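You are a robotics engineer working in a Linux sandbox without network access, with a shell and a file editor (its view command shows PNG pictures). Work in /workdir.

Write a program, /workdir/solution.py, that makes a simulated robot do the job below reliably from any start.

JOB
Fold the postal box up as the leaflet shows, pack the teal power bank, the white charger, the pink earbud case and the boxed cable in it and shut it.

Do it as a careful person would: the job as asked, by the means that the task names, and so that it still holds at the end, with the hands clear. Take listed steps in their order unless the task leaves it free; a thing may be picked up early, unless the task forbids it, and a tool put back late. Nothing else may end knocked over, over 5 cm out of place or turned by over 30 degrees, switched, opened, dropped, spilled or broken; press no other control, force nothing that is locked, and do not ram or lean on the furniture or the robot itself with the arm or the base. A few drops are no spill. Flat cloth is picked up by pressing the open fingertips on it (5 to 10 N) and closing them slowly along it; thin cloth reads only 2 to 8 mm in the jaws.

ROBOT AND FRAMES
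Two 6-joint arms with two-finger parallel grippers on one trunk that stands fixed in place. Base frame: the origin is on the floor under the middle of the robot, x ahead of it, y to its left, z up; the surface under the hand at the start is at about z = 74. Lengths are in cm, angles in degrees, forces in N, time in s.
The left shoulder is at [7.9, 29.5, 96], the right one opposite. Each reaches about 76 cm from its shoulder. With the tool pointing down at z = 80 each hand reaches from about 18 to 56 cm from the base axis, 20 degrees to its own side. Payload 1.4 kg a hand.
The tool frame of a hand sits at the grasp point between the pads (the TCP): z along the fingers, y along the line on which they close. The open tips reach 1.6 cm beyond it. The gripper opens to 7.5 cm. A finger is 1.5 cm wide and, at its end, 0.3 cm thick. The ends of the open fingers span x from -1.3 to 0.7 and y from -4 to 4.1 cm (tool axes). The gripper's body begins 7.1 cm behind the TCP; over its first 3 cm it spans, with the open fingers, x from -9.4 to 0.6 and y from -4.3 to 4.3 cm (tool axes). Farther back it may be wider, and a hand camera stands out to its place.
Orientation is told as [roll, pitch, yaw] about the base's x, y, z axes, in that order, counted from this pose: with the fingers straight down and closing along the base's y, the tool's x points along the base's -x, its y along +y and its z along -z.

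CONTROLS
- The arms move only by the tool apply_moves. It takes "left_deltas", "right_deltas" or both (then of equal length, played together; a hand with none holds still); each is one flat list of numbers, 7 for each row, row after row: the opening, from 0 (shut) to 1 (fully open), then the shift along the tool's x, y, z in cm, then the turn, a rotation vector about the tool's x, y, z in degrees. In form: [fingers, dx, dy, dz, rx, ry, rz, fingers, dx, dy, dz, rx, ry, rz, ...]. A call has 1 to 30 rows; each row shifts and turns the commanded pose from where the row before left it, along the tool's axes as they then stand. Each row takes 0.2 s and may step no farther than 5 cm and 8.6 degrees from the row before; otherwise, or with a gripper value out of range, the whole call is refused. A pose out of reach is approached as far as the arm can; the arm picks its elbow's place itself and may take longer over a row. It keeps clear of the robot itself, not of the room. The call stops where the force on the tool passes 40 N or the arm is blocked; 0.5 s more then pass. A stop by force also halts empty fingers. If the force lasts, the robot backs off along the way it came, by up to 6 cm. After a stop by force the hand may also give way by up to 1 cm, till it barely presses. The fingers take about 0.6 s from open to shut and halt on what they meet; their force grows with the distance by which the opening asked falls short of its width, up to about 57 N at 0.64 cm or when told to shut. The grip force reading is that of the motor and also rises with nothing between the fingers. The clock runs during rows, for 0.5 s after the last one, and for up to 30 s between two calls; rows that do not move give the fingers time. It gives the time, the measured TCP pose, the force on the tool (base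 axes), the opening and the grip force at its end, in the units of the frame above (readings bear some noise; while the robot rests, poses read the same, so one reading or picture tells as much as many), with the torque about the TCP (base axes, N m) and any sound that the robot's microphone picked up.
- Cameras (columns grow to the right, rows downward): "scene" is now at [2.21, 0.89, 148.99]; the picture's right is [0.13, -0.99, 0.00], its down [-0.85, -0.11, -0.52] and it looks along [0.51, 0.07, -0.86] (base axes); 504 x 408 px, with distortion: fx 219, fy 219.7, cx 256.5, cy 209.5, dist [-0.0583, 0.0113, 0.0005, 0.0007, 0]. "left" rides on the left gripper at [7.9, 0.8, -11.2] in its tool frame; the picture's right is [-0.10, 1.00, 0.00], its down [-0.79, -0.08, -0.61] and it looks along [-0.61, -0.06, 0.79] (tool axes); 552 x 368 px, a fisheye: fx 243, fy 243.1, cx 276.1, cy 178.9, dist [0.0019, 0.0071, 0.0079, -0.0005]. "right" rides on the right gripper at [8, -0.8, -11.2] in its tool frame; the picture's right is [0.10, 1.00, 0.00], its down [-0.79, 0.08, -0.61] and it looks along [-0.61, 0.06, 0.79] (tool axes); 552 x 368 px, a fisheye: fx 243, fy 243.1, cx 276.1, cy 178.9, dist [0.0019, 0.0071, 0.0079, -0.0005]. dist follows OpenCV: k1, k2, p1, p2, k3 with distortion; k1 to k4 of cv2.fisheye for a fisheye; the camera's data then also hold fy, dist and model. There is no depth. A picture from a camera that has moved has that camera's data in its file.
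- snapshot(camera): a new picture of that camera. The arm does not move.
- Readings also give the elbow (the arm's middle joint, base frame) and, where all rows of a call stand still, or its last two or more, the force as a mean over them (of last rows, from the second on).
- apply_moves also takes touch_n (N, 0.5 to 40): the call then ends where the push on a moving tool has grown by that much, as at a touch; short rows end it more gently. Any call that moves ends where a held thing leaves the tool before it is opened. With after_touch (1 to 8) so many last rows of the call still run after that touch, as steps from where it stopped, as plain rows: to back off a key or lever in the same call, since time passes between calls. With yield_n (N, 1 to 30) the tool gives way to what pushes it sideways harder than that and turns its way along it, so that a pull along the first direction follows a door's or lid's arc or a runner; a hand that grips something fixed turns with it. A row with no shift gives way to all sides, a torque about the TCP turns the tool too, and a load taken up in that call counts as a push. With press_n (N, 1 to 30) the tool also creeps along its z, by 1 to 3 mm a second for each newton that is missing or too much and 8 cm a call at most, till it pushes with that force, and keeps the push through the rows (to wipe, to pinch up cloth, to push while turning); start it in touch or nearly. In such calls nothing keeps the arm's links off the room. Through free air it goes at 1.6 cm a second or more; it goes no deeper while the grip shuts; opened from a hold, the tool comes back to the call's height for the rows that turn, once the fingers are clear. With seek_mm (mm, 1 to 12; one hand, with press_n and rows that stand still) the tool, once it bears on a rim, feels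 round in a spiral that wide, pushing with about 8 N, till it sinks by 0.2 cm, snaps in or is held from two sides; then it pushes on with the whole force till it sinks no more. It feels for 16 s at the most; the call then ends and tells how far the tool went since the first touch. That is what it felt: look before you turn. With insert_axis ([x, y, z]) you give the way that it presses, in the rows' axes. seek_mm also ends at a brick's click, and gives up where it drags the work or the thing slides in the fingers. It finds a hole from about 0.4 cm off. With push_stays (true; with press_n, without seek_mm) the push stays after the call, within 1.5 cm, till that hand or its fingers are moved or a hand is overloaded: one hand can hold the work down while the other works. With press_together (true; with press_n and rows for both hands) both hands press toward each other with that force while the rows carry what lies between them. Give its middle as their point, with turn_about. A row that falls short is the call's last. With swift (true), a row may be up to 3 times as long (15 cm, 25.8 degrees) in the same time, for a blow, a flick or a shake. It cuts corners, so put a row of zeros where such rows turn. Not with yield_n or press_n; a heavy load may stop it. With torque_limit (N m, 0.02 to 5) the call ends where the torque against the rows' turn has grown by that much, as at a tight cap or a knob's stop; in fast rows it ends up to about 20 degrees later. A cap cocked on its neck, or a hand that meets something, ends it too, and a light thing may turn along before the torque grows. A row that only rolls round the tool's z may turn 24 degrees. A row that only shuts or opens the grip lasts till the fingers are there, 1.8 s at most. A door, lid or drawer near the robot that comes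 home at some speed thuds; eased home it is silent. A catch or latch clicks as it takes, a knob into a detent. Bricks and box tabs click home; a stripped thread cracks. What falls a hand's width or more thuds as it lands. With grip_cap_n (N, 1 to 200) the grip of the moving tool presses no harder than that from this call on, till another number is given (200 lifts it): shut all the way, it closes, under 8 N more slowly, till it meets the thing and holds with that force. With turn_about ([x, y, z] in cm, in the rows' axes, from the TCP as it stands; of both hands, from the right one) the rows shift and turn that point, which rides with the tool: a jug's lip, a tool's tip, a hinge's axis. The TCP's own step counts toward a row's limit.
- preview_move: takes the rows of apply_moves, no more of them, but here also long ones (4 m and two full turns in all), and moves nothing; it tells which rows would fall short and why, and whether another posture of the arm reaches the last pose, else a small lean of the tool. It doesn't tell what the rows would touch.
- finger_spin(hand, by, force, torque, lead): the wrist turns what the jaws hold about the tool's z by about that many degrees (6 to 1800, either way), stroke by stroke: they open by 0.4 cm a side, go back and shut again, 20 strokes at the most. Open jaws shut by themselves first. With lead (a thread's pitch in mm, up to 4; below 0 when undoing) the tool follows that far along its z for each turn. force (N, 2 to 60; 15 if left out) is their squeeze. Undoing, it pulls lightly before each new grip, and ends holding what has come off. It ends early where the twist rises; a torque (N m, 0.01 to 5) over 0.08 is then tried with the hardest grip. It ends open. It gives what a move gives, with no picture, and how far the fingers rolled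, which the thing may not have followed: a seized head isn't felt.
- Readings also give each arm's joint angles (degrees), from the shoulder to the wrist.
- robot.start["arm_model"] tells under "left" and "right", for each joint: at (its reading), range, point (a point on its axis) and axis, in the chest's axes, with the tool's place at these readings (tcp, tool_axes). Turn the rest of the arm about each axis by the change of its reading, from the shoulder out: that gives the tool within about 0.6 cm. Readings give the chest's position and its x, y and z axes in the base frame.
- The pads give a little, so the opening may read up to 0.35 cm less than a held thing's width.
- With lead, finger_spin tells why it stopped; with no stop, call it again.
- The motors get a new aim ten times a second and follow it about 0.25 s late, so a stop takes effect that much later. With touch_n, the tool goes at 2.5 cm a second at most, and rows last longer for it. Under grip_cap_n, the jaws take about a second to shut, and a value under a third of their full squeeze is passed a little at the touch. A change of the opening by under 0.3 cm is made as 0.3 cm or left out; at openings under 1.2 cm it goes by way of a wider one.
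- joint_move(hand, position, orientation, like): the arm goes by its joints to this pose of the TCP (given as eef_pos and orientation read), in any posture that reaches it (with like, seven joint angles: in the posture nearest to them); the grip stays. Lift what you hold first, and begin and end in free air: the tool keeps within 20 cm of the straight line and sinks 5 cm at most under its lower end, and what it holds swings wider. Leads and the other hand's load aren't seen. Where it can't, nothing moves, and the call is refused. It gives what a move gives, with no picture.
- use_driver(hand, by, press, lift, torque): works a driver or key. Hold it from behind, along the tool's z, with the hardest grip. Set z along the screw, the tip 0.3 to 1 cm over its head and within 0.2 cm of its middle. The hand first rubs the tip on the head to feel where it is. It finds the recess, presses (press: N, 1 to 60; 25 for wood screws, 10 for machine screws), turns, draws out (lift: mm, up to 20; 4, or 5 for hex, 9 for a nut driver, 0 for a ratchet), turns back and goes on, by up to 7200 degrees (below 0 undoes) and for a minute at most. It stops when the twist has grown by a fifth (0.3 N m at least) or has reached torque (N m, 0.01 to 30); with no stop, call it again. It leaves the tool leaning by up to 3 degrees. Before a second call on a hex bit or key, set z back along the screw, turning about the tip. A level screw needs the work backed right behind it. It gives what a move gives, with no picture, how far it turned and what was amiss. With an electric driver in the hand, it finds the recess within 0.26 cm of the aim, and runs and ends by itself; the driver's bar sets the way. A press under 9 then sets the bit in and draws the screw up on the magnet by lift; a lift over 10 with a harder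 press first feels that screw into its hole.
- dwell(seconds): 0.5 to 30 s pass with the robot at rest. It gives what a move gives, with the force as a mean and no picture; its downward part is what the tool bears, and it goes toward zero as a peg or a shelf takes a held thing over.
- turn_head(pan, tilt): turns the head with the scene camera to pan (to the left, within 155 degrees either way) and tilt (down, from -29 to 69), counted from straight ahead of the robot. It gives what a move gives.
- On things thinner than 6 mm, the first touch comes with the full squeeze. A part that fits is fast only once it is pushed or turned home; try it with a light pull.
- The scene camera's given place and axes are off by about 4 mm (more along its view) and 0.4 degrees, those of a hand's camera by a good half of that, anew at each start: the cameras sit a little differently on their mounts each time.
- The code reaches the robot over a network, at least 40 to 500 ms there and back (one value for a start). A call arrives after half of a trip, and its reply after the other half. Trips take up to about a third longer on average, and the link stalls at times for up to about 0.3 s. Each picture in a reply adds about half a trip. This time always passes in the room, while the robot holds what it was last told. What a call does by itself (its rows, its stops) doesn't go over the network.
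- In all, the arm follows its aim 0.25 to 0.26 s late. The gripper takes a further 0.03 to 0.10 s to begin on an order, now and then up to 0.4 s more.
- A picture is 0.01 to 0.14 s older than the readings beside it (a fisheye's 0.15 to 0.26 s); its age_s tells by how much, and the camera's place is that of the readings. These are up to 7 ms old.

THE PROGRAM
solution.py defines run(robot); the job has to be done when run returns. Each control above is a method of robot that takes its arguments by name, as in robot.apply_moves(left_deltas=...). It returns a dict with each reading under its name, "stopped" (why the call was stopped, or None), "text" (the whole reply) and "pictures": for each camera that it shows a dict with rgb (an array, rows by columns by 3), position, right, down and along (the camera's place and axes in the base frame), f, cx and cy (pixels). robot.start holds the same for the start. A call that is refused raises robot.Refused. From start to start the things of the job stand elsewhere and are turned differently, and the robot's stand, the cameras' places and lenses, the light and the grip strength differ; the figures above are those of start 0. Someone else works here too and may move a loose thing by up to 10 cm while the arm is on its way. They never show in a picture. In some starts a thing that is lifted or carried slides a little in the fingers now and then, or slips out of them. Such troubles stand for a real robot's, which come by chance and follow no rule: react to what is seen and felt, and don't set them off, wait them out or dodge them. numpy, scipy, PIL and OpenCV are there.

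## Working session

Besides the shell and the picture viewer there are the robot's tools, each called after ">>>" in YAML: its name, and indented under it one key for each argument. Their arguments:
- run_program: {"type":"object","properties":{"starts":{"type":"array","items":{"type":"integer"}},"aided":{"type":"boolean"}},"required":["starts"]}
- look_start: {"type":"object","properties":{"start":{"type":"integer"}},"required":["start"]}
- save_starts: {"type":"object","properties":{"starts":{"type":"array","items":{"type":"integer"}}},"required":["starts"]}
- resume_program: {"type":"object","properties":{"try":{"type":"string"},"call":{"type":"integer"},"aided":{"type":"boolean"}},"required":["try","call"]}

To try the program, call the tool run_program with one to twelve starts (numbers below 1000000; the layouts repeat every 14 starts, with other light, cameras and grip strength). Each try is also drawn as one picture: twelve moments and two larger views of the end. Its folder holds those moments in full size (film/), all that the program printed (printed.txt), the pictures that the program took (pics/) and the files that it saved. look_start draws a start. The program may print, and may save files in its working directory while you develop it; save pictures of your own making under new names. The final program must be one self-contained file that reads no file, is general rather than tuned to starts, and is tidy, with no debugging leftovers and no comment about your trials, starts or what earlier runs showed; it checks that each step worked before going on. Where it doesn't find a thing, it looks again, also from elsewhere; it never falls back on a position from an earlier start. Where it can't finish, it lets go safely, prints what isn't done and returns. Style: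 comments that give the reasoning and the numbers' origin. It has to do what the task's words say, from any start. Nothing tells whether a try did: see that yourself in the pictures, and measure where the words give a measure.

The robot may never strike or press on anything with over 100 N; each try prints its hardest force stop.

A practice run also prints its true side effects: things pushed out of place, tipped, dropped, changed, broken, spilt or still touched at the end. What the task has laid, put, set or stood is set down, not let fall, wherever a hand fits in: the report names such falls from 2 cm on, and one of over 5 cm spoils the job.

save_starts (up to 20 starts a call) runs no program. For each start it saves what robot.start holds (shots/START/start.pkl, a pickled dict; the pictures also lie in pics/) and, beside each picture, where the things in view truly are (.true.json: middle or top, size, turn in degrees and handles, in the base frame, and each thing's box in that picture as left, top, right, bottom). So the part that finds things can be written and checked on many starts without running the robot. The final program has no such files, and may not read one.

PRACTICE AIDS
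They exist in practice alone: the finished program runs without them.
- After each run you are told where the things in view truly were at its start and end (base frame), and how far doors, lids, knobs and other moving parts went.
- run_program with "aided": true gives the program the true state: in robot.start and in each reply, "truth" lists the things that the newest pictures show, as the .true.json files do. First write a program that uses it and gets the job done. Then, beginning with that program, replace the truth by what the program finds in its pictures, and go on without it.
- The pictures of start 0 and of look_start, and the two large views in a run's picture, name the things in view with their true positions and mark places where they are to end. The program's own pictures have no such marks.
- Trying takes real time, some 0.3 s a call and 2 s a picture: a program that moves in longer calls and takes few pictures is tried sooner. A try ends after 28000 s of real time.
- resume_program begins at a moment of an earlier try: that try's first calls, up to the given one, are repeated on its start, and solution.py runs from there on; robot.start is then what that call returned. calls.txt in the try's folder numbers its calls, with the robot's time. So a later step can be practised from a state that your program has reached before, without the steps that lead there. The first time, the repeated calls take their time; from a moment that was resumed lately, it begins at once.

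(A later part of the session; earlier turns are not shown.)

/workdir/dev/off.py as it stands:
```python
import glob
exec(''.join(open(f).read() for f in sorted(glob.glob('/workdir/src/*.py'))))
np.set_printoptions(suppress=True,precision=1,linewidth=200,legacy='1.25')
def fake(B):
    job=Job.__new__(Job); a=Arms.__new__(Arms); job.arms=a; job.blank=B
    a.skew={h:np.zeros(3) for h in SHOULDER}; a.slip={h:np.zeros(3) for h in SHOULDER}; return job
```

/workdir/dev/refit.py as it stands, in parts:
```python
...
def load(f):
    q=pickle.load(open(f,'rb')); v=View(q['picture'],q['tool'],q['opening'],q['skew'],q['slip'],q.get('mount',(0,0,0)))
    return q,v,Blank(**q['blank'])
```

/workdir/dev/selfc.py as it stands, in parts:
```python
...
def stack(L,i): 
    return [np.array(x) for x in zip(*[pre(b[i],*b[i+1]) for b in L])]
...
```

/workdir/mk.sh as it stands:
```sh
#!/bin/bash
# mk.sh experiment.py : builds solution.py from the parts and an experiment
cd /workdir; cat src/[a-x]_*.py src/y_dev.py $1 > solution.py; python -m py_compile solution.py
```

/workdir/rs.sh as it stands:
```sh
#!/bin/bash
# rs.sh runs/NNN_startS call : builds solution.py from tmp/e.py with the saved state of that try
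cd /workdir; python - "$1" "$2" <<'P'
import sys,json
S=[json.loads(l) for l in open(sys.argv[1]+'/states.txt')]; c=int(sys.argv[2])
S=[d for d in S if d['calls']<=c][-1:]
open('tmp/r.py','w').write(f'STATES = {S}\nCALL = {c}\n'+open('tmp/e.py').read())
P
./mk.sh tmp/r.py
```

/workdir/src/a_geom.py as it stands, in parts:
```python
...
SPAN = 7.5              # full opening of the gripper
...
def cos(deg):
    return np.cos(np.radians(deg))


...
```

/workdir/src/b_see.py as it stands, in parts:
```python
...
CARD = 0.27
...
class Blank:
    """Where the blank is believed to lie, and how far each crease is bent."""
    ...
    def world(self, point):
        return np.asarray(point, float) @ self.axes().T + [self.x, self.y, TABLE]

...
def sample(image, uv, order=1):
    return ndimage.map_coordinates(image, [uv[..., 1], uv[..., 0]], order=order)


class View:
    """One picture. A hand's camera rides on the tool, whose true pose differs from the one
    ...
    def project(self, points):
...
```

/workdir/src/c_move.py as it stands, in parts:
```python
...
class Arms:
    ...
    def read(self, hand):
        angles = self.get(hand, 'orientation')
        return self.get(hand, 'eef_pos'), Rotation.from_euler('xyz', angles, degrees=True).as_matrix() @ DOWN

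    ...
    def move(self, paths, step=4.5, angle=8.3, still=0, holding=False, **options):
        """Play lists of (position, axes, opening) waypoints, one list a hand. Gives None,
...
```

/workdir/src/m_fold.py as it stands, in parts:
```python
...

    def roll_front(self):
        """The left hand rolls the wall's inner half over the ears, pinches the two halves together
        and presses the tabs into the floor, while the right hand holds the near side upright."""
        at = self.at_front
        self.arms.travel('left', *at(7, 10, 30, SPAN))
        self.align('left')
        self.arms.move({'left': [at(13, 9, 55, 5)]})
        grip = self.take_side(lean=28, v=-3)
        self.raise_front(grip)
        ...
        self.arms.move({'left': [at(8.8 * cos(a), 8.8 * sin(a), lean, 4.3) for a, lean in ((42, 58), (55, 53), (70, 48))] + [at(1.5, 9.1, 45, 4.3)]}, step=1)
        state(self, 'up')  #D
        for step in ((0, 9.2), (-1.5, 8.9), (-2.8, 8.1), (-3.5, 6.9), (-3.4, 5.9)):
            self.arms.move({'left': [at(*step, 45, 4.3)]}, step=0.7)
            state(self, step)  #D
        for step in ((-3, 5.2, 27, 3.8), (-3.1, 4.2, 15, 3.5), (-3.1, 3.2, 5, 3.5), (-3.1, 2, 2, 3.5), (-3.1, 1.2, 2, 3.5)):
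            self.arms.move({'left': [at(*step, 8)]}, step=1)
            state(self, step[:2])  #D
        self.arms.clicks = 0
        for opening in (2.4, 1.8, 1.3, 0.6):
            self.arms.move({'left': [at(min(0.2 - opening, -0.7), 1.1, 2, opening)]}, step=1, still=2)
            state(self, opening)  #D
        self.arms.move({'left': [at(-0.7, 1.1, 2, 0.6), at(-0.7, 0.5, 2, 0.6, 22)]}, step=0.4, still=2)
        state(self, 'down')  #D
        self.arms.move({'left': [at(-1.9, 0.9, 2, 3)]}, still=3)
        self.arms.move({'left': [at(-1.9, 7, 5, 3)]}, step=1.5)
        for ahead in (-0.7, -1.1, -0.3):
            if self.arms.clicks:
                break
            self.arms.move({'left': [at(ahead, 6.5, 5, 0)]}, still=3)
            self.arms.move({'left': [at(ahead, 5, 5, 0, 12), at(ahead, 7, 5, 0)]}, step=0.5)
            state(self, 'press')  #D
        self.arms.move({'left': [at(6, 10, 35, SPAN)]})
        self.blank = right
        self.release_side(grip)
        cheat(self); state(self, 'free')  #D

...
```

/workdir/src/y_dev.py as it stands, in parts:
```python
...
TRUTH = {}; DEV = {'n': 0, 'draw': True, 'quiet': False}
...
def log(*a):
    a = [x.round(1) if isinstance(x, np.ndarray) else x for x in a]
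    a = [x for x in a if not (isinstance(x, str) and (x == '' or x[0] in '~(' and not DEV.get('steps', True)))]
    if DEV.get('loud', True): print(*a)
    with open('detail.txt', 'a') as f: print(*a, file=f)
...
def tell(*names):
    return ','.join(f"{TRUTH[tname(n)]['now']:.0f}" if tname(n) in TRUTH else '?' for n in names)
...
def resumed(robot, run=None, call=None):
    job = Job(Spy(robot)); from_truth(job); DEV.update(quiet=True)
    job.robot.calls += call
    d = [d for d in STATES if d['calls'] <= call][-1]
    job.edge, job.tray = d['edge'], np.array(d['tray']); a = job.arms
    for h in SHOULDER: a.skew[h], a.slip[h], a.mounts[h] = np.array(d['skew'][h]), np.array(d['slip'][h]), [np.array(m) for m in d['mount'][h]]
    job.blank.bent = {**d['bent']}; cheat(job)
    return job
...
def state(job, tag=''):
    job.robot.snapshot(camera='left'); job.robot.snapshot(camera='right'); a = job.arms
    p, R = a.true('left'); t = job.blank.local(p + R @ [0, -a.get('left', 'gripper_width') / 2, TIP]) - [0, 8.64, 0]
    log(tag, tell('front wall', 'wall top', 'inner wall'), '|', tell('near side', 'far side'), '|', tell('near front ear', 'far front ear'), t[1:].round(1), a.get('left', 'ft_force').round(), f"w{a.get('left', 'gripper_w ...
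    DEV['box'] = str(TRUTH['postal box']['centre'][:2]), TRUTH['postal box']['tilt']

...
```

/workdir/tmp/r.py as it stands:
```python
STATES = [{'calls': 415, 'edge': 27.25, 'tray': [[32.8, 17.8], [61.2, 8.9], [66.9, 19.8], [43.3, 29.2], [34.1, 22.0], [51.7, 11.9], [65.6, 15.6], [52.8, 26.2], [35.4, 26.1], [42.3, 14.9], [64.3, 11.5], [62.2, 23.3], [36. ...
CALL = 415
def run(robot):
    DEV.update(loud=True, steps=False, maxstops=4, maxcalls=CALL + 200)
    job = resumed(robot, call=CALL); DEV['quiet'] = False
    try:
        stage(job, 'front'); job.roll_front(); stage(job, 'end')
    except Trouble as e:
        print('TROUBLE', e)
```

```bash
cd /workdir && grep -v "^truly\|^$" runs/061_start0/printed.txt | cut -c1-130 | tail -22; sed -n '/^def run/,$p' runs/061_start0/solution.py | head -50; tail -8 runs/060_start0/printed.txt | cut -c1-130; grep -h "9[0-9],[6-9][0-9],[0-9]* " runs/06[2-9]*/printed.txt runs/07*/printed.txt | cut -c1-100 | head
```

```text
   HEARD heard: click, click
5.2 90,81,98 | 89,89 | 90,90 [-0.5  5.5] [ 3. -1.  4.] w0.0 g44 [37.8, -18.6] 0
4.6 90,81,98 | 89,89 | 90,90 [-0.6  5.4] [ 3. -2. 10.] w0.0 g44
4.0 90,82,97 | 89,89 | 91,90 [-0.7  5.3] [ 3.  1. 15.] w0.0 g44
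["left joints allow a turn about the tool's z of: [30.0, -60.0]", 'chest position: [-0.01, -0.01, 96.0]', 'chest axes: [[1.0, 0.0,
3.5 90,83,96 | 89,89 | 91,90 [-0.7  5.1] [-1.  4. 16.] w0.0 g44
off 89,83,96 | 89,89 | 90,90 [-1.8 10.9] [ 1. -1. -1.] w7.5 g0
off 89,83,96 | 89,89 | 90,90 [-1.7 10.9] [ 2. -1. -0.] w7.5 g0 [38.0, -18.6] 0
def run(robot):
    job = resumed(robot); a = job.arms; a.skew['left'] = np.array([.9, -1., -1.6]); a.slip['left'] = np.array([-.1, 0, -.1]); job.blank = Blank(37.7, -18.9, -.7, job.blank.bent)
    def at(o, z, lean, w, u=-2.5, finger=-1, F=0 * Z):
        R = job.blank.axes() @ straddle(Y, 1, -lean); pt = job.blank.world([u, 8.64 + o, z])
        return (*pushing('left', pt - R @ [0, finger * w / 2, TIP], R, pt, job.blank.axes() @ F), w)
    a.move({'left': [at(-.7, 6.5, 5, 0)]}, still=3)
    for z in (5.2, 4.6, 4.0, 3.5):
        a.move({'left': [at(-.7, z, 5, 0)]}, step=.5); state(job, z); print([l[:80] for l in a.reply['text'].split('\n') if ':' not in l or l.split(':')[0].split('_')[0] not in ('left', 'right', 'clock')][:6] if z == 4 else '')
    a.move({'left': [at(-.7, 7, 5, 0), at(-2, 11, 20, SPAN)]}); state(job, 'off')
    p, R = a.goal('right'); a.move({'right': [(p + 9 * Z, R, SPAN)]}); state(job, 'off')
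(-2.2, 0.8) 89,97,62 | 91,90 | 90,90 [-2.6  0.6] [ 2. -3.  4.] w2.5 g11 [37.8, -18.5] 0
   STOP run<<module><_run_code stopped in row 3 (left hand): the held thing left the tool; the commanded pose is now the measured 
(-1.6, 0.8) 90,70,108 | 88,88 | 90,90 [-1.7  0.7] [ 0. -0.  0.] w1.8 g0
(-1.2, 0.8) 90,70,108 | 88,88 | 90,90 [-1.5  0.7] [ 2. -2.  2.] w1.4 g0
   STOP run<<module><_run_code stopped in row 3 (left hand): the held thing left the tool; the commanded pose is now the measured 
(-0.8, 0.8) 90,77,102 | 89,89 | 90,90 [-1.2  0.6] [-2.  1. -1.] w0.9 g23
(-0.8, 0.8) 90,78,102 | 89,89 | 90,90 [-1.1  0.7] [-3.  1. -2.] w0.9 g23
off 90,79,100 | 89,89 | 90,90 [-1.9  7.8] [-2.  1. -1.] w3.0 g0 [37.8, -18.6] 0
22 90,67,90 | 100,102 | 94,90 [12.1 10.2] [ 1.  0. -0.] [36.2, -7.5] 1 0
17 90,71,90 | 100,102 | 94,90 [12.4  9.2] [-1. -2.  0.] [36.2, -7.5] 1 0
13 90,75,90 | 100,102 | 94,90 [12.7  8.4] [-2. -2.  3.] [36.2, -7.5] 1 0
9 91,75,90 | 100,102 | 94,90 [13.   8.2] [ 0. -8. 18.] [36.2, -7.2] 1 0
5 91,75,91 | 100,102 | 94,90 [13.  8.] [  2. -12.  27.] [36.2, -7.2] 1 0
2 91,75,91 | 100,102 | 94,90 [12.9  7.6] [  2. -13.  33.] [36.2, -7.2] 1 0
F0 91,75,91 | 100,102 | 94,90 [13.2  8.3] [ 2. -4. 15.] [36.1, -7.0] 1 0
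F10 91,75,91 | 100,102 | 94,90 [13.3  8.3] [ 1. -3. 11.] [35.9, -6.8] 2 0
22 90,66,90 | 100,102 | 94,89 [12.  10.3] [ 0. -0.  1.] [36.2, -7.5] 1 0
(11.7, 9.4) 90,68,90 | 100,102 | 94,89 [12.   9.8] [0. 1. 1.] [36.2, -7.5] 1 0
```

View /workdir/runs/087_start9/film.png

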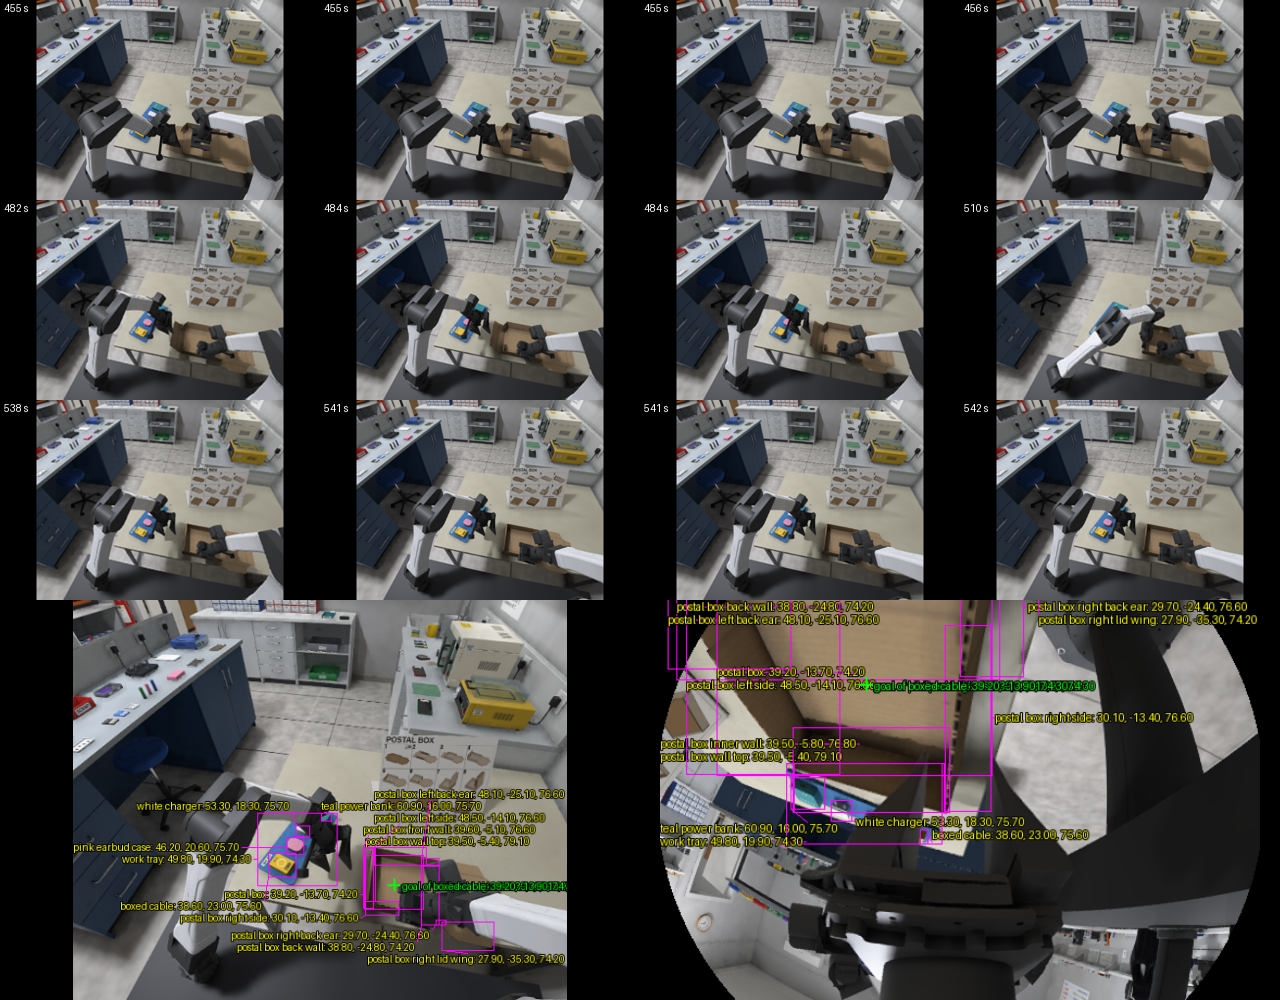

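```bash
cd /workdir && sed -n '470,521p' runs/087_start9/calls.txt | awk '{printf "%s:%s ", $1, substr($4,1,2)}'; cat runs/087_start9/states.txt | tail -1 | cut -c1-80; python - <<'E'
exec(open('/workdir/dev/off.py').read())
import pickle
d=pickle.load(open('runs/087_start9/v001.pkl','rb'))
import glob
for f in sorted(glob.glob('runs/084_start9/v00[3-9].pkl'))[:1]+['runs/087_start9/v001.pkl']:
    d=pickle.load(open(f,'rb')); p=dict(d['picture']); p['rgb']=cv2.imdecode(p['rgb'],1)
    v=View(p,d['tool'],d['opening'],d['skew'],d['slip'],d['mount']); B=Blank(**d['blank'])
    us,vs=np.arange(-9,9,.02),np.arange(6,10,.02)
    g=B.world(np.stack([*np.meshgrid(us,vs),np.full((len(vs),len(us)),CARD)],-1)); uv=v.project(g)
    im=np.stack([sample(v.rgb[...,k],uv) for k in (2,1,0)],-1).astype(np.uint8)
    for y in (7,8,9): im[int((y-6)/.02),::8]=(0,0,255)
    cv2.imwrite('tmp/s%s.png'%f[5:8],im)
cv2.imwrite('tmp/s.png',np.vstack([cv2.imread('tmp/s084.png'),cv2.imread('tmp/s087.png')]))
E
```

```text
470:sn 471:ap 472:sn 473:sn 474:ap 475:sn 476:sn 477:ap 478:sn 479:sn 480:ap 481:sn 482:sn 483:ap 484:ap 485:sn 486:sn 487:ap 488:ap 489:sn 490:sn 491:ap 492:ap 493:sn 494:sn 495:ap 496:sn 497:sn 498:ap 499:sn 500:sn 501:ap 502:ap 503:ap 504:ap 505:sn 506:sn 507:ap 508:ap 509:sn 510:sn 511:ap 512:ap 513:sn 514:sn 515:ap 516:ap 517:ap 518:sn 519:sn 520:sn 521:sn {"calls": 521, "edge": 27.25, "tray": [[32.8, 17.8], [43.3, 29.2], [65.6, 15.6],
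```

View /workdir/tmp/s.png

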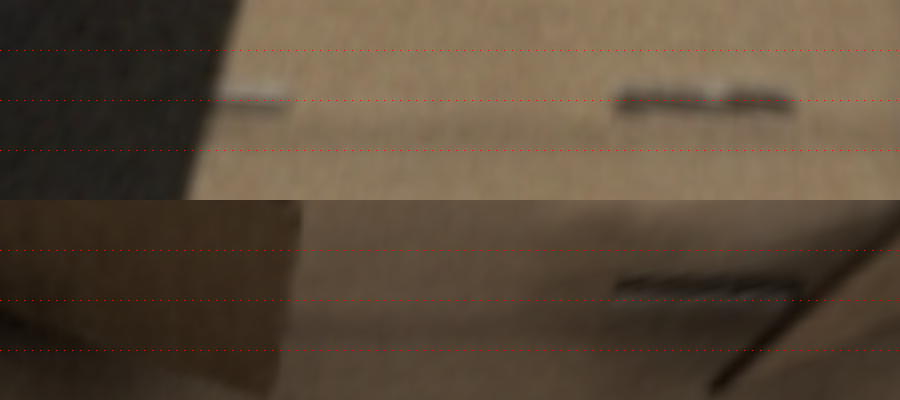

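```bash
cd /workdir && python - <<'E'
s=open('src/m_fold.py').read()
a=s.index("        self.arms.clicks = 0\n"); b=s.index("        self.arms.move({'left': [at(6, 10, 35, SPAN)]})\n        self.blank = right")
s=s[:a]+"        self.seat_tabs()\n"+s[b:]
s=s.replace('''    def roll_front(self):''','''    def seat_tabs(self):
        """With the left jaws astride the rolled wall, bring its tabs into the floor's slots. These
        are only 0.2 cm wider than the card, and a hard pinch would carry the tabs across them.
        A light pinch that slides down the wall gains leverage slowly and drags them in."""
        at = self.at_front
        self.arms.clicks = 0
        for opening in (2.4, 1.9):
            self.arms.move({'left': [at(0.2 - opening, 1.1, 2, opening)]}, step=1, still=2)
            state(self, opening)  #D
        for squeeze in (14, 20, 9, 30):
            self.arms.move({'left': [at(-0.35, 3.2, 2, 2.6, which=0)]}, step=1)
            self.arms.move({'left': [at(-0.35, 3.2, 2, 0, which=0), at(-0.35, 0.6, 2, 0, 1.2 * squeeze, 0)]},
                           step=0.2, still=2, grip_cap_n=squeeze)
            state(self, f'slid {squeeze}')  #D
            self.arms.move({'left': [at(-0.35, 0.7, 2, 2.6, which=0)]}, still=2, grip_cap_n=200)
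            self.arms.move({'left': [at(-0.35, 6.5, 2, 2.6, which=0)]}, step=2)
            if not self.arms.clicks:
                self.arms.move({'left': [at(-0.5, 6.5, 5, 0)]}, still=2)
                self.arms.move({'left': [at(-0.5, 4.9, 5, 0, 14), at(-0.5, 6.5, 5, 0)]}, step=0.5)
                self.arms.move({'left': [at(-0.35, 6.5, 2, 2.6, which=0)]}, still=2)
                state(self, 'press')  #D
            if self.arms.clicks:
                return True
        return False

    def roll_front(self):''')
open('src/m_fold.py','w').write(s)
s=open('src/y_dev.py').read()
s=s.replace("""log(tag, tell('front wall', 'wall top', 'inner wall'), '|',""","""log(tag, tell('front wall', 'wall top', 'inner wall'), tabat(), '|',""")
s+='''
def tabat():
    f, a, b = (TRUTH[n]['now'] for n in ('front wall', 'wall top', 'inner wall'))
    return f"tab {4.8 * cos(f) + .68 * cos(f + a) + 4.83 * cos(f + a + b):.2f}" if a + b > 150 else ''
'''
open('src/y_dev.py','w').write(s)
E
cat > tmp/e.py <<'E'
def run(robot):
    DEV.update(loud=True, steps=False, maxstops=4, maxcalls=CALL + 200)
    job = resumed(robot, call=CALL); DEV['quiet'] = False
    job.blank = Blank(39.2, -14.0, -3, job.blank.bent); job.arms.skew['left'] = np.array([-.4, -.2, -4.5]); job.arms.slip['left'] = np.array([0, .9, .3])
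    print(job.seat_tabs())
E
./rs.sh runs/087_start9 482
```

```text
(no output)
```

>>> resume_program:
  try: "runs/087_start9"
  call: 482
  aided: true

```text
start 9: the program ran to its end; ended at 566 s after 47 calls; force stops 5, the hardest at 56 N; side effects: return box inner is still touched; return box right side is still touched; picture: runs/088_start9/film.png
truly, at the start (base frame, cm): postal box middle [44.7, -12.9, 74.1], turned 174.0 degrees; teal power bank middle [60.9, 16.0, 75.7], turned 163.0 degrees; postal box inside top [44.7, -13.1, 74.3], turned 174.0 degrees; white charger middle [53.3, 18.3, 75.7], turned 163.0 degrees; pink earbud case middle [46.2, 20.6, 75.7], turned 163.0 degrees; boxed cable middle [38.6, 23.0, 75.6], turned 163.0 degrees; postal box right side middle [33.2, -11.7, 74.1], turned to 0.0 degrees (shut 90.0, open 0.0); postal box right front ear middle [34.4, -0.5, 74.1], turned to -0.0 degrees (shut 90.0, open 0.0); work tray middle [49.8, 19.9, 74.3], turned 163.0 degrees; postal box right back ear middle [32.1, -22.7, 74.1], turned to 0.0 degrees (shut 90.0, open 0.0); postal box front wall middle [45.9, -1.9, 74.1], turned to -0.0 degrees (shut 90.0, open 0.0); postal box wall top middle [46.2, 0.8, 74.1], turned to -0.0 degrees (shut 90.0, open 0.0); postal box inner wall middle [46.5, 3.5, 74.1], turned to 0.0 degrees (shut 90.0, open 0.0); postal box back wall middle [43.6, -23.9, 74.1], turned to -0.0 degrees (shut 90.0, open 0.0); postal box right lid wing middle [31.9, -33.6, 74.1], turned to 0.0 degrees (shut 90.0, open 0.0); postal box left side middle [56.2, -14.1, 74.1], turned to 0.0 degrees (shut 90.0, open 0.0)
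truly, at the end (base frame, cm): postal box middle [39.3, -13.7, 74.2], turned 178.0 degrees; teal power bank middle [60.9, 16.0, 75.7], turned 163.0 degrees; postal box inside top [39.3, -13.9, 74.3], turned 178.0 degrees; white charger middle [53.3, 18.3, 75.7], turned 163.0 degrees; pink earbud case middle [46.2, 20.6, 75.7], turned 163.0 degrees; boxed cable middle [38.6, 23.0, 75.6], turned 163.0 degrees; postal box inner wall middle [39.5, -5.1, 78.9], turned to 59.0 degrees (shut 90.0, open 0.0); postal box right side middle [30.2, -13.4, 76.6], turned to 90.5 degrees (shut 90.0, open 0.0); postal box wall top middle [39.6, -2.6, 78.5], turned to 61.3 degrees (shut 90.0, open 0.0); postal box front wall middle [39.6, -3.7, 76.2], turned to 57.3 degrees (shut 90.0, open 0.0); postal box right front ear middle [33.3, -5.1, 76.5], turned to 88.0 degrees (shut 90.0, open 0.0); postal box right back ear middle [29.8, -24.4, 76.6], turned to -0.4 degrees (shut 90.0, open 0.0); postal box left front ear middle [45.8, -5.4, 76.5], turned to 87.8 degrees (shut 90.0, open 0.0); postal box back wall middle [39.0, -24.8, 74.2], turned to -0.3 degrees (shut 90.0, open 0.0); postal box left side middle [48.4, -13.9, 76.6], turned to 90.2 degrees (shut 90.0, open 0.0); postal box right lid wing middle [28.1, -35.3, 74.2], turned to 1.4 degrees (shut 90.0, open 0.0)
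truly, parts that move: postal box right side turns from 90 (shut) to 0 (open) degrees: 0 at the start, 0 to 91.6 on the way, 90.5 at the end; postal box right front ear turns from 90 (shut) to 0 (open) degrees: -0 at the start, -0 to 90.2 on the way, 88 at the end; postal box right back ear turns from 90 (shut) to 0 (open) degrees: 0 at the start, -0.4 to 0 on the way, -0.4 at the end; postal box front wall turns from 90 (shut) to 0 (open) degrees: -0 at the start, -0 to 90.7 on the way, 57.3 at the end; postal box wall top turns from 90 (shut) to 0 (open) degrees: -0 at the start, -0 to 98.7 on the way, 61.3 at the end; postal box inner wall turns from 90 (shut) to 0 (open) degrees: 0 at the start, 0 to 90.7 on the way, 59 at the end; postal box back wall turns from 90 (shut) to 0 (open) degrees: -0 at the start, -0.6 to 2.2 on the way, -0.3 at the end; postal box right lid wing turns from 90 (shut) to 0 (open) degrees: 0 at the start, 0 to 1.4 on the way, 1.4 at the end
2.4 88,81,81 tab -2.15 | 91,88 | 90,90 [-2.4  1.1] [ 1. -3.  0.] w2.5 g1 [39.3, -13.7] 0
1.9 89,80,86 tab -1.78 | 91,89 | 90,90 [-2.  1.] [ 1. -2.  0.] w2.0 g8
slid 14 89,78,91 tab -1.62 | 90,88 | 90,90 [-1.7  0.9] [ 2. -2. 18.] w1.8 g10 [39.4, -13.6] 0
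press 58,56,50 | 90,81 | 88,85 [-1.4  6.6] [-2.  2.  0.] w2.6 g0 [39.4, -13.7] 0
   STOP seat_tabs<run<<module> stopped in row 13 (left hand): force 41 N 
slid 20 60,66,53 | 90,90 | 88,88 [-0.2  5.3] [ 2.  1. 14.] w0.0 g0 [39.4, -13.8] 0
   STOP seat_tabs<run<<module> stopped in row 3 (left hand): force 56 N 
press 56,62,56 | 90,89 | 88,88 [-1.5  5.9] [-2.  2.  1.] w2.6 g0 [39.4, -13.7] 0
   STOP seat_tabs<run<<module> stopped in row 7 (left hand): force 40 N 
slid 9 58,62,58 | 90,90 | 88,88 [-1.5  5.4] [ 2.  1. 12.] w2.3 g2
   STOP seat_tabs<run<<module> stopped in row 3 (left hand): force 48 N 
press 56,62,56 | 90,88 | 88,90 [-1.6  5.9] [-2.  3.  0.] w2.6 g0 [39.3, -13.7] 0
   STOP seat_tabs<run<<module> stopped in row 7 (left hand): force 40 N
```

```bash
cd /workdir && python - <<'E'
s=open('src/m_fold.py').read()
a=s.index("    def seat_tabs(self):"); b=s.index("    def roll_front(self):")
s=s[:a]+'''    def seat_tabs(self):
        """With the left jaws astride the rolled wall, bring its tabs into the floor's slots. These
        are only 0.2 cm wider than the card: a hard pinch carries the tabs to their far edge, and
        an easing one that slides down the wall drags them in. They click under a push from above."""
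        at = self.at_front
        self.arms.clicks = 0
        self.arms.move({'left': [at(-2.2, 1.2, 2, 2.4)]}, step=1, still=2)
        self.arms.move({'left': [at(-1.6, 1.4, 2, 1.8)]}, step=1, still=2)
        for squeeze in (12, 7, 18):
            self.arms.move({'left': [at(-0.35, 2.3, 2, 0, which=0), at(-0.35, 1.7, 2, 0, 20, 0)]}, step=0.3, grip_cap_n=36)
            state(self, 'pinched')  #D
            self.arms.move({'left': [at(-0.35, 1.1, 2, 0, 15, 0)]}, step=0.15, grip_cap_n=squeeze)
            state(self, f'slid {squeeze}')  #D
            self.arms.move({'left': [at(-0.35, 0.6, 2, 0, 8, 0)]}, step=0.15, grip_cap_n=3)
            state(self, 'eased')  #D
            self.arms.move({'left': [at(-0.35, 0.7, 2, 2.6, which=0)]}, still=2, grip_cap_n=200)
            self.arms.move({'left': [at(-0.35, 6.5, 2, 2.6, which=0)]}, step=2)
            if not self.arms.clicks:
                self.arms.move({'left': [at(-0.5, 6.5, 5, 0)]}, still=2)
                self.arms.move({'left': [at(-0.5, 4.9, 5, 0, 14), at(-0.5, 6.5, 5, 0)]}, step=0.5)
                state(self, 'press')  #D
            if self.arms.clicks:
                return True
            self.arms.move({'left': [at(-0.35, 6.5, 2, 2.6, which=0)]}, still=2)
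            if self.arms.move({'left': [at(-0.35, 2.3, 2, 2.6, which=0)]}, step=1, touch_n=15):
                break       # the wall has sprung open
        return False

'''+s[b:]
open('src/m_fold.py','w').write(s)
E
./rs.sh runs/087_start9 482
```

```text
(no output)
```

>>> resume_program:
  try: "runs/087_start9"
  call: 482
  aided: true

```text
start 9: the program ran to its end; ended at 525 s after 23 calls; force stops 0; side effects: return box right side is still touched; picture: runs/089_start9/film.png
truly, at the start (base frame, cm): postal box middle [44.7, -12.9, 74.1], turned 174.0 degrees; teal power bank middle [60.9, 16.0, 75.7], turned 163.0 degrees; postal box inside top [44.7, -13.1, 74.3], turned 174.0 degrees; white charger middle [53.3, 18.3, 75.7], turned 163.0 degrees; pink earbud case middle [46.2, 20.6, 75.7], turned 163.0 degrees; boxed cable middle [38.6, 23.0, 75.6], turned 163.0 degrees; postal box right side middle [33.2, -11.7, 74.1], turned to 0.0 degrees (shut 90.0, open 0.0); postal box right front ear middle [34.4, -0.5, 74.1], turned to -0.0 degrees (shut 90.0, open 0.0); work tray middle [49.8, 19.9, 74.3], turned 163.0 degrees; postal box right back ear middle [32.1, -22.7, 74.1], turned to 0.0 degrees (shut 90.0, open 0.0); postal box front wall middle [45.9, -1.9, 74.1], turned to -0.0 degrees (shut 90.0, open 0.0); postal box wall top middle [46.2, 0.8, 74.1], turned to -0.0 degrees (shut 90.0, open 0.0); postal box inner wall middle [46.5, 3.5, 74.1], turned to 0.0 degrees (shut 90.0, open 0.0); postal box back wall middle [43.6, -23.9, 74.1], turned to -0.0 degrees (shut 90.0, open 0.0); postal box right lid wing middle [31.9, -33.6, 74.1], turned to 0.0 degrees (shut 90.0, open 0.0); postal box left side middle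 [56.2, -14.1, 74.1], turned to 0.0 degrees (shut 90.0, open 0.0)
truly, at the end (base frame, cm): postal box middle [39.3, -13.7, 74.2], turned 178.0 degrees; teal power bank middle [60.9, 16.0, 75.7], turned 163.0 degrees; postal box inside top [39.3, -13.8, 74.3], turned 178.0 degrees; white charger middle [53.3, 18.3, 75.7], turned 163.0 degrees; pink earbud case middle [46.2, 20.6, 75.7], turned 163.0 degrees; boxed cable middle [38.6, 23.0, 75.6], turned 163.0 degrees; postal box wall top middle [39.6, -5.3, 79.0], turned to 81.5 degrees (shut 90.0, open 0.0); postal box right side middle [30.2, -13.3, 76.6], turned to 90.8 degrees (shut 90.0, open 0.0); postal box inner wall middle [39.5, -5.7, 76.7], turned to 97.5 degrees (shut 90.0, open 0.0); postal box front wall middle [39.6, -5.0, 76.6], turned to 89.5 degrees (shut 90.0, open 0.0); postal box right back ear middle [29.8, -24.4, 76.6], turned to -0.4 degrees (shut 90.0, open 0.0); postal box back wall middle [38.9, -24.7, 74.2], turned to -0.4 degrees (shut 90.0, open 0.0); postal box left side middle [48.5, -14.0, 76.6], turned to 88.8 degrees (shut 90.0, open 0.0); postal box right lid wing middle [27.9, -35.2, 74.2], turned to 0.1 degrees (shut 90.0, open 0.0); postal box left back ear middle [48.1, -25.0, 76.6], turned to -0.9 degrees (shut 90.0, open 0.0); postal box lid middle [38.5, -35.3, 74.2], turned to 0.0 degrees (shut 90.0, open 0.0)
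truly, parts that move: postal box right side turns from 90 (shut) to 0 (open) degrees: 0 at the start, 0 to 90.9 on the way, 90.8 at the end; postal box right front ear turns from 90 (shut) to 0 (open) degrees: -0 at the start, -0 to 89.6 on the way, 89.6 at the end; postal box right back ear turns from 90 (shut) to 0 (open) degrees: 0 at the start, -0.4 to 0 on the way, -0.4 at the end; postal box front wall turns from 90 (shut) to 0 (open) degrees: -0 at the start, -0 to 90.3 on the way, 89.5 at the end; postal box wall top turns from 90 (shut) to 0 (open) degrees: -0 at the start, -0 to 97.4 on the way, 81.5 at the end; postal box inner wall turns from 90 (shut) to 0 (open) degrees: 0 at the start, 0 to 108.6 on the way, 97.5 at the end; postal box back wall turns from 90 (shut) to 0 (open) degrees: -0 at the start, -0.5 to 0.1 on the way, -0.4 at the end; postal box right lid wing turns from 90 (shut) to 0 (open) degrees: 0 at the start, 0 to 0.1 on the way, 0.1 at the end
pinched 90,72,108 tab -0.63 | 91,88 | 90,90 [-0.8  1. ] [-3.  1.  6.] w0.8 g40 [39.3, -13.7] 0
slid 12 90,72,108 tab -0.63 | 91,88 | 90,90 [-0.8  1. ] [ 2. -3. 12.] w0.8 g40
eased 90,72,108 tab -0.63 | 91,88 | 90,90 [-0.8  1. ] [-0.  0. 12.] w0.8 g41
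   HEARD heard: click, click
press 90,82,98 tab -0.76 | 91,89 | 90,90 [-0.4  6.2] [-0.  0. -1.] w0.0 g46
True
```

```bash
cd /workdir; sed -n '/^# For each flap/,$p;/^FLAPS/,$p' src_078/d_crease.py | awk '!s[$0]++' | head -30; sed -n '/def stroke/,/def inspect/p;/def crease/,/def park/p' src_078/k_job.py; grep -h "wing from\|tuck from\|  -> " runs/06[3-9]_start0/printed.txt runs/07[0-7]*/printed.txt | sed 's/r-\?[0-9]*:[-0-9]* S-\?[0-9]* w[0-9.]*//g; s/  */ /g' | cut -c1-100 | head -40
```

```text
FLAPS = {'near side': ((-9.15, -4), 4.85, 1, 142), 'far side': ((9.15, -4), 4.85, -1, 142),
         'near wing': ((-8.74, -23), 3.96, 1, 172), 'far wing': ((8.74, -23), 3.96, 1, 172),
         'tuck': ((0, -29.8), 4.1, -1, 104), 'inner wall': ((-1, 13.8), 4.82, 1, 0)}

# The outer fingertip's way round an ear's hinge: inward of it, beyond it, roll and lean.
EAR_WALK = [(-1.3, 2.6, 2, 0), (-0.4, 3.6, 2, 0), (0.7, 3.8, 2, 0), (1.8, 3.6, 2, 0), (2.8, 3.2, 2, 0), (3.5, 2.6, 3, 0), (4, 1.6, 7, 0),
            (4.2, 0.5, 10, 0), (4.1, -0.5, 13, 5), (3.9, -1.4, 15, 10), (3.4, -2.1, 17, 15), (2.9, -2.6, 18, 20), (2.2, -3.1, 19, 22)]
    def stroke(self, name, hand='right'):
        """Bend one flap further, with one hand."""
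        out, (crease, length, side, peak) = np.array([*PANELS[name][2], 0.]), FLAPS[name]
        angle = start = max(self.angle(name), 0.)
        height, reach = length * sin(start), corner(length, start, 0, 0)[0]
        # close to the crease the span from the inner finger to the edge hardly changes
        inset = 1.0 if height < 0.7 else min(7.0 - reach, length + 0.9)
        opening = min(SPAN, inset + reach + 0.6 + start / 60)
        roll = -np.degrees(CARD / opening) if start < 50 else 2.
        foot = Foothold(self.arms, hand, self.blank, [*crease, 0] - out * inset, out, side, opening, roll)
        foot.borne, back = 0.5 if start < 50 else 1., []
        NOTE[:] = [f'{name} from {start:.1f} d{inset:.1f}']; DEV['flap'] = name.replace('inner wall', 'wall top,inner wall')  #D
        try:
            foot.land(17, height + 1.5)
            if start < 50:
                foot.level()
                angle, inset = lift_flap(foot, length, start, inset)
            if angle - foot.roll > 44 and foot.roll < 20:
                angle, back = fold_over(foot, length, angle, inset, peak)
        except Trouble:
            pass        # the next look tells what came of it
        foot.leave(back, length + 1)
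        self.blank.bent[name.replace('inner wall', 'wall top')] = max(start, springs_back_to(angle))
        log(*NOTE, f'peak {angle:.0f}')  #D

    def hover(self, name, inward=6.):
        """Bring the right hand over the card inside of a flap, from where the flap's edge
        stands out against the table."""
        out, (crease, length, side, _) = np.array([*PANELS[name][2], 0.]), FLAPS[name]
        R = self.blank.axes() @ straddle(out, side, 0)
        spot = self.blank.world(np.array([*crease, 2]) - out * inward)
        self.arms.travel('right', *self.arms.raised('right', spot, R, 7), SPAN, clear=7)

    def inspect(self, name, spread=8., inward=6.):
    def crease(self, name, enough):
        """Bend a flap stroke by stroke till it stays at `enough` degrees."""
        self.inspect(name, spread=0.1)
        stage(self, name)  #D
        for _ in range(18):
            if self.angle(name) >= enough:
                return
            x, y = self.spot(max(39, self.edge + 11) if 'near' in name else 39, -14, self.blank.yaw)
            if np.hypot(x - self.blank.x, y - self.blank.y) > 2.5:
                self.drag(x, y)
                self.inspect(name, spread=0.1)
            self.stroke(name)
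            expected = self.blank.bent[name]  #D
            self.inspect(name, spread=0.1)
            log(f'      -> {self.angle(name):.0f} expected {expected:.0f}'); brief(f'{self.angle(name):.0f}')  #D
        if self.angle(name) < enough:
            raise Trouble(f'the {name} does not stay bent')

    def park(self, *hands):
tuck from 0.4 d1.0 z0.1 peak 29
 -> 12 [39.3, -12.8, 74.2]
tuck from 11.6 d3.0 z0.2 peak 86
 -> 32 [38.8, -12.5, 74.2]
tuck from 31.8 d3.4 z0.2 peak 152
 -> 80 [38.8, -12.7, 74.2]
tuck from 79.9 d5.0 z0.2 peak 171
 -> 93 [38.8, -12.9, 74.2]
far wing from 81.1 d4.9 z0.1 peak 178
tuck from 0.0 d1.0 z0.1 peak 18
 -> 5 expected 1
tuck from 5.3 d1.0 z0.1 peak 30
 -> 10 expected 8
tuck from 9.7 d1.0 z0.2 peak 30
 -> 13 expected 10
tuck from 12.9 d3.0 z0.2 peak 80
 -> 31 expected 40
tuck from 31.0 d3.4 z0.2 peak 104
 -> 51 expected 56
near wing from 0.3 d1.0 z0.1 peak 36
 -> 12 expected 12
near wing from 11.7 d3.1 z-0.1 peak 86
 -> 26 expected 44
near wing from 26.3 d3.4 z0.0 peak 86
 -> 33 expected 44
near wing from 33.3 d3.6 z0.0 peak 154
 -> 80 expected 87
near wing from 80.3 d4.9 z0.0 peak 172
 -> 98 expected 99
far wing from 0.4 d1.0 z0.1 peak 23
 -> 5 expected 4
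far wing from 5.2 d1.0 z0.1 peak 34
 -> 9 expected 11
far wing from 8.7 d1.0 z0.0 peak 21
 -> 10 expected 9
far wing from 9.6 d1.0 z0.1 peak 21
 -> 9 expected 10
far wing from 9.4 d1.0 z0.2 peak 29
 -> 10 expected 9
far wing from 9.7 d1.0 z0.1 peak 33
```

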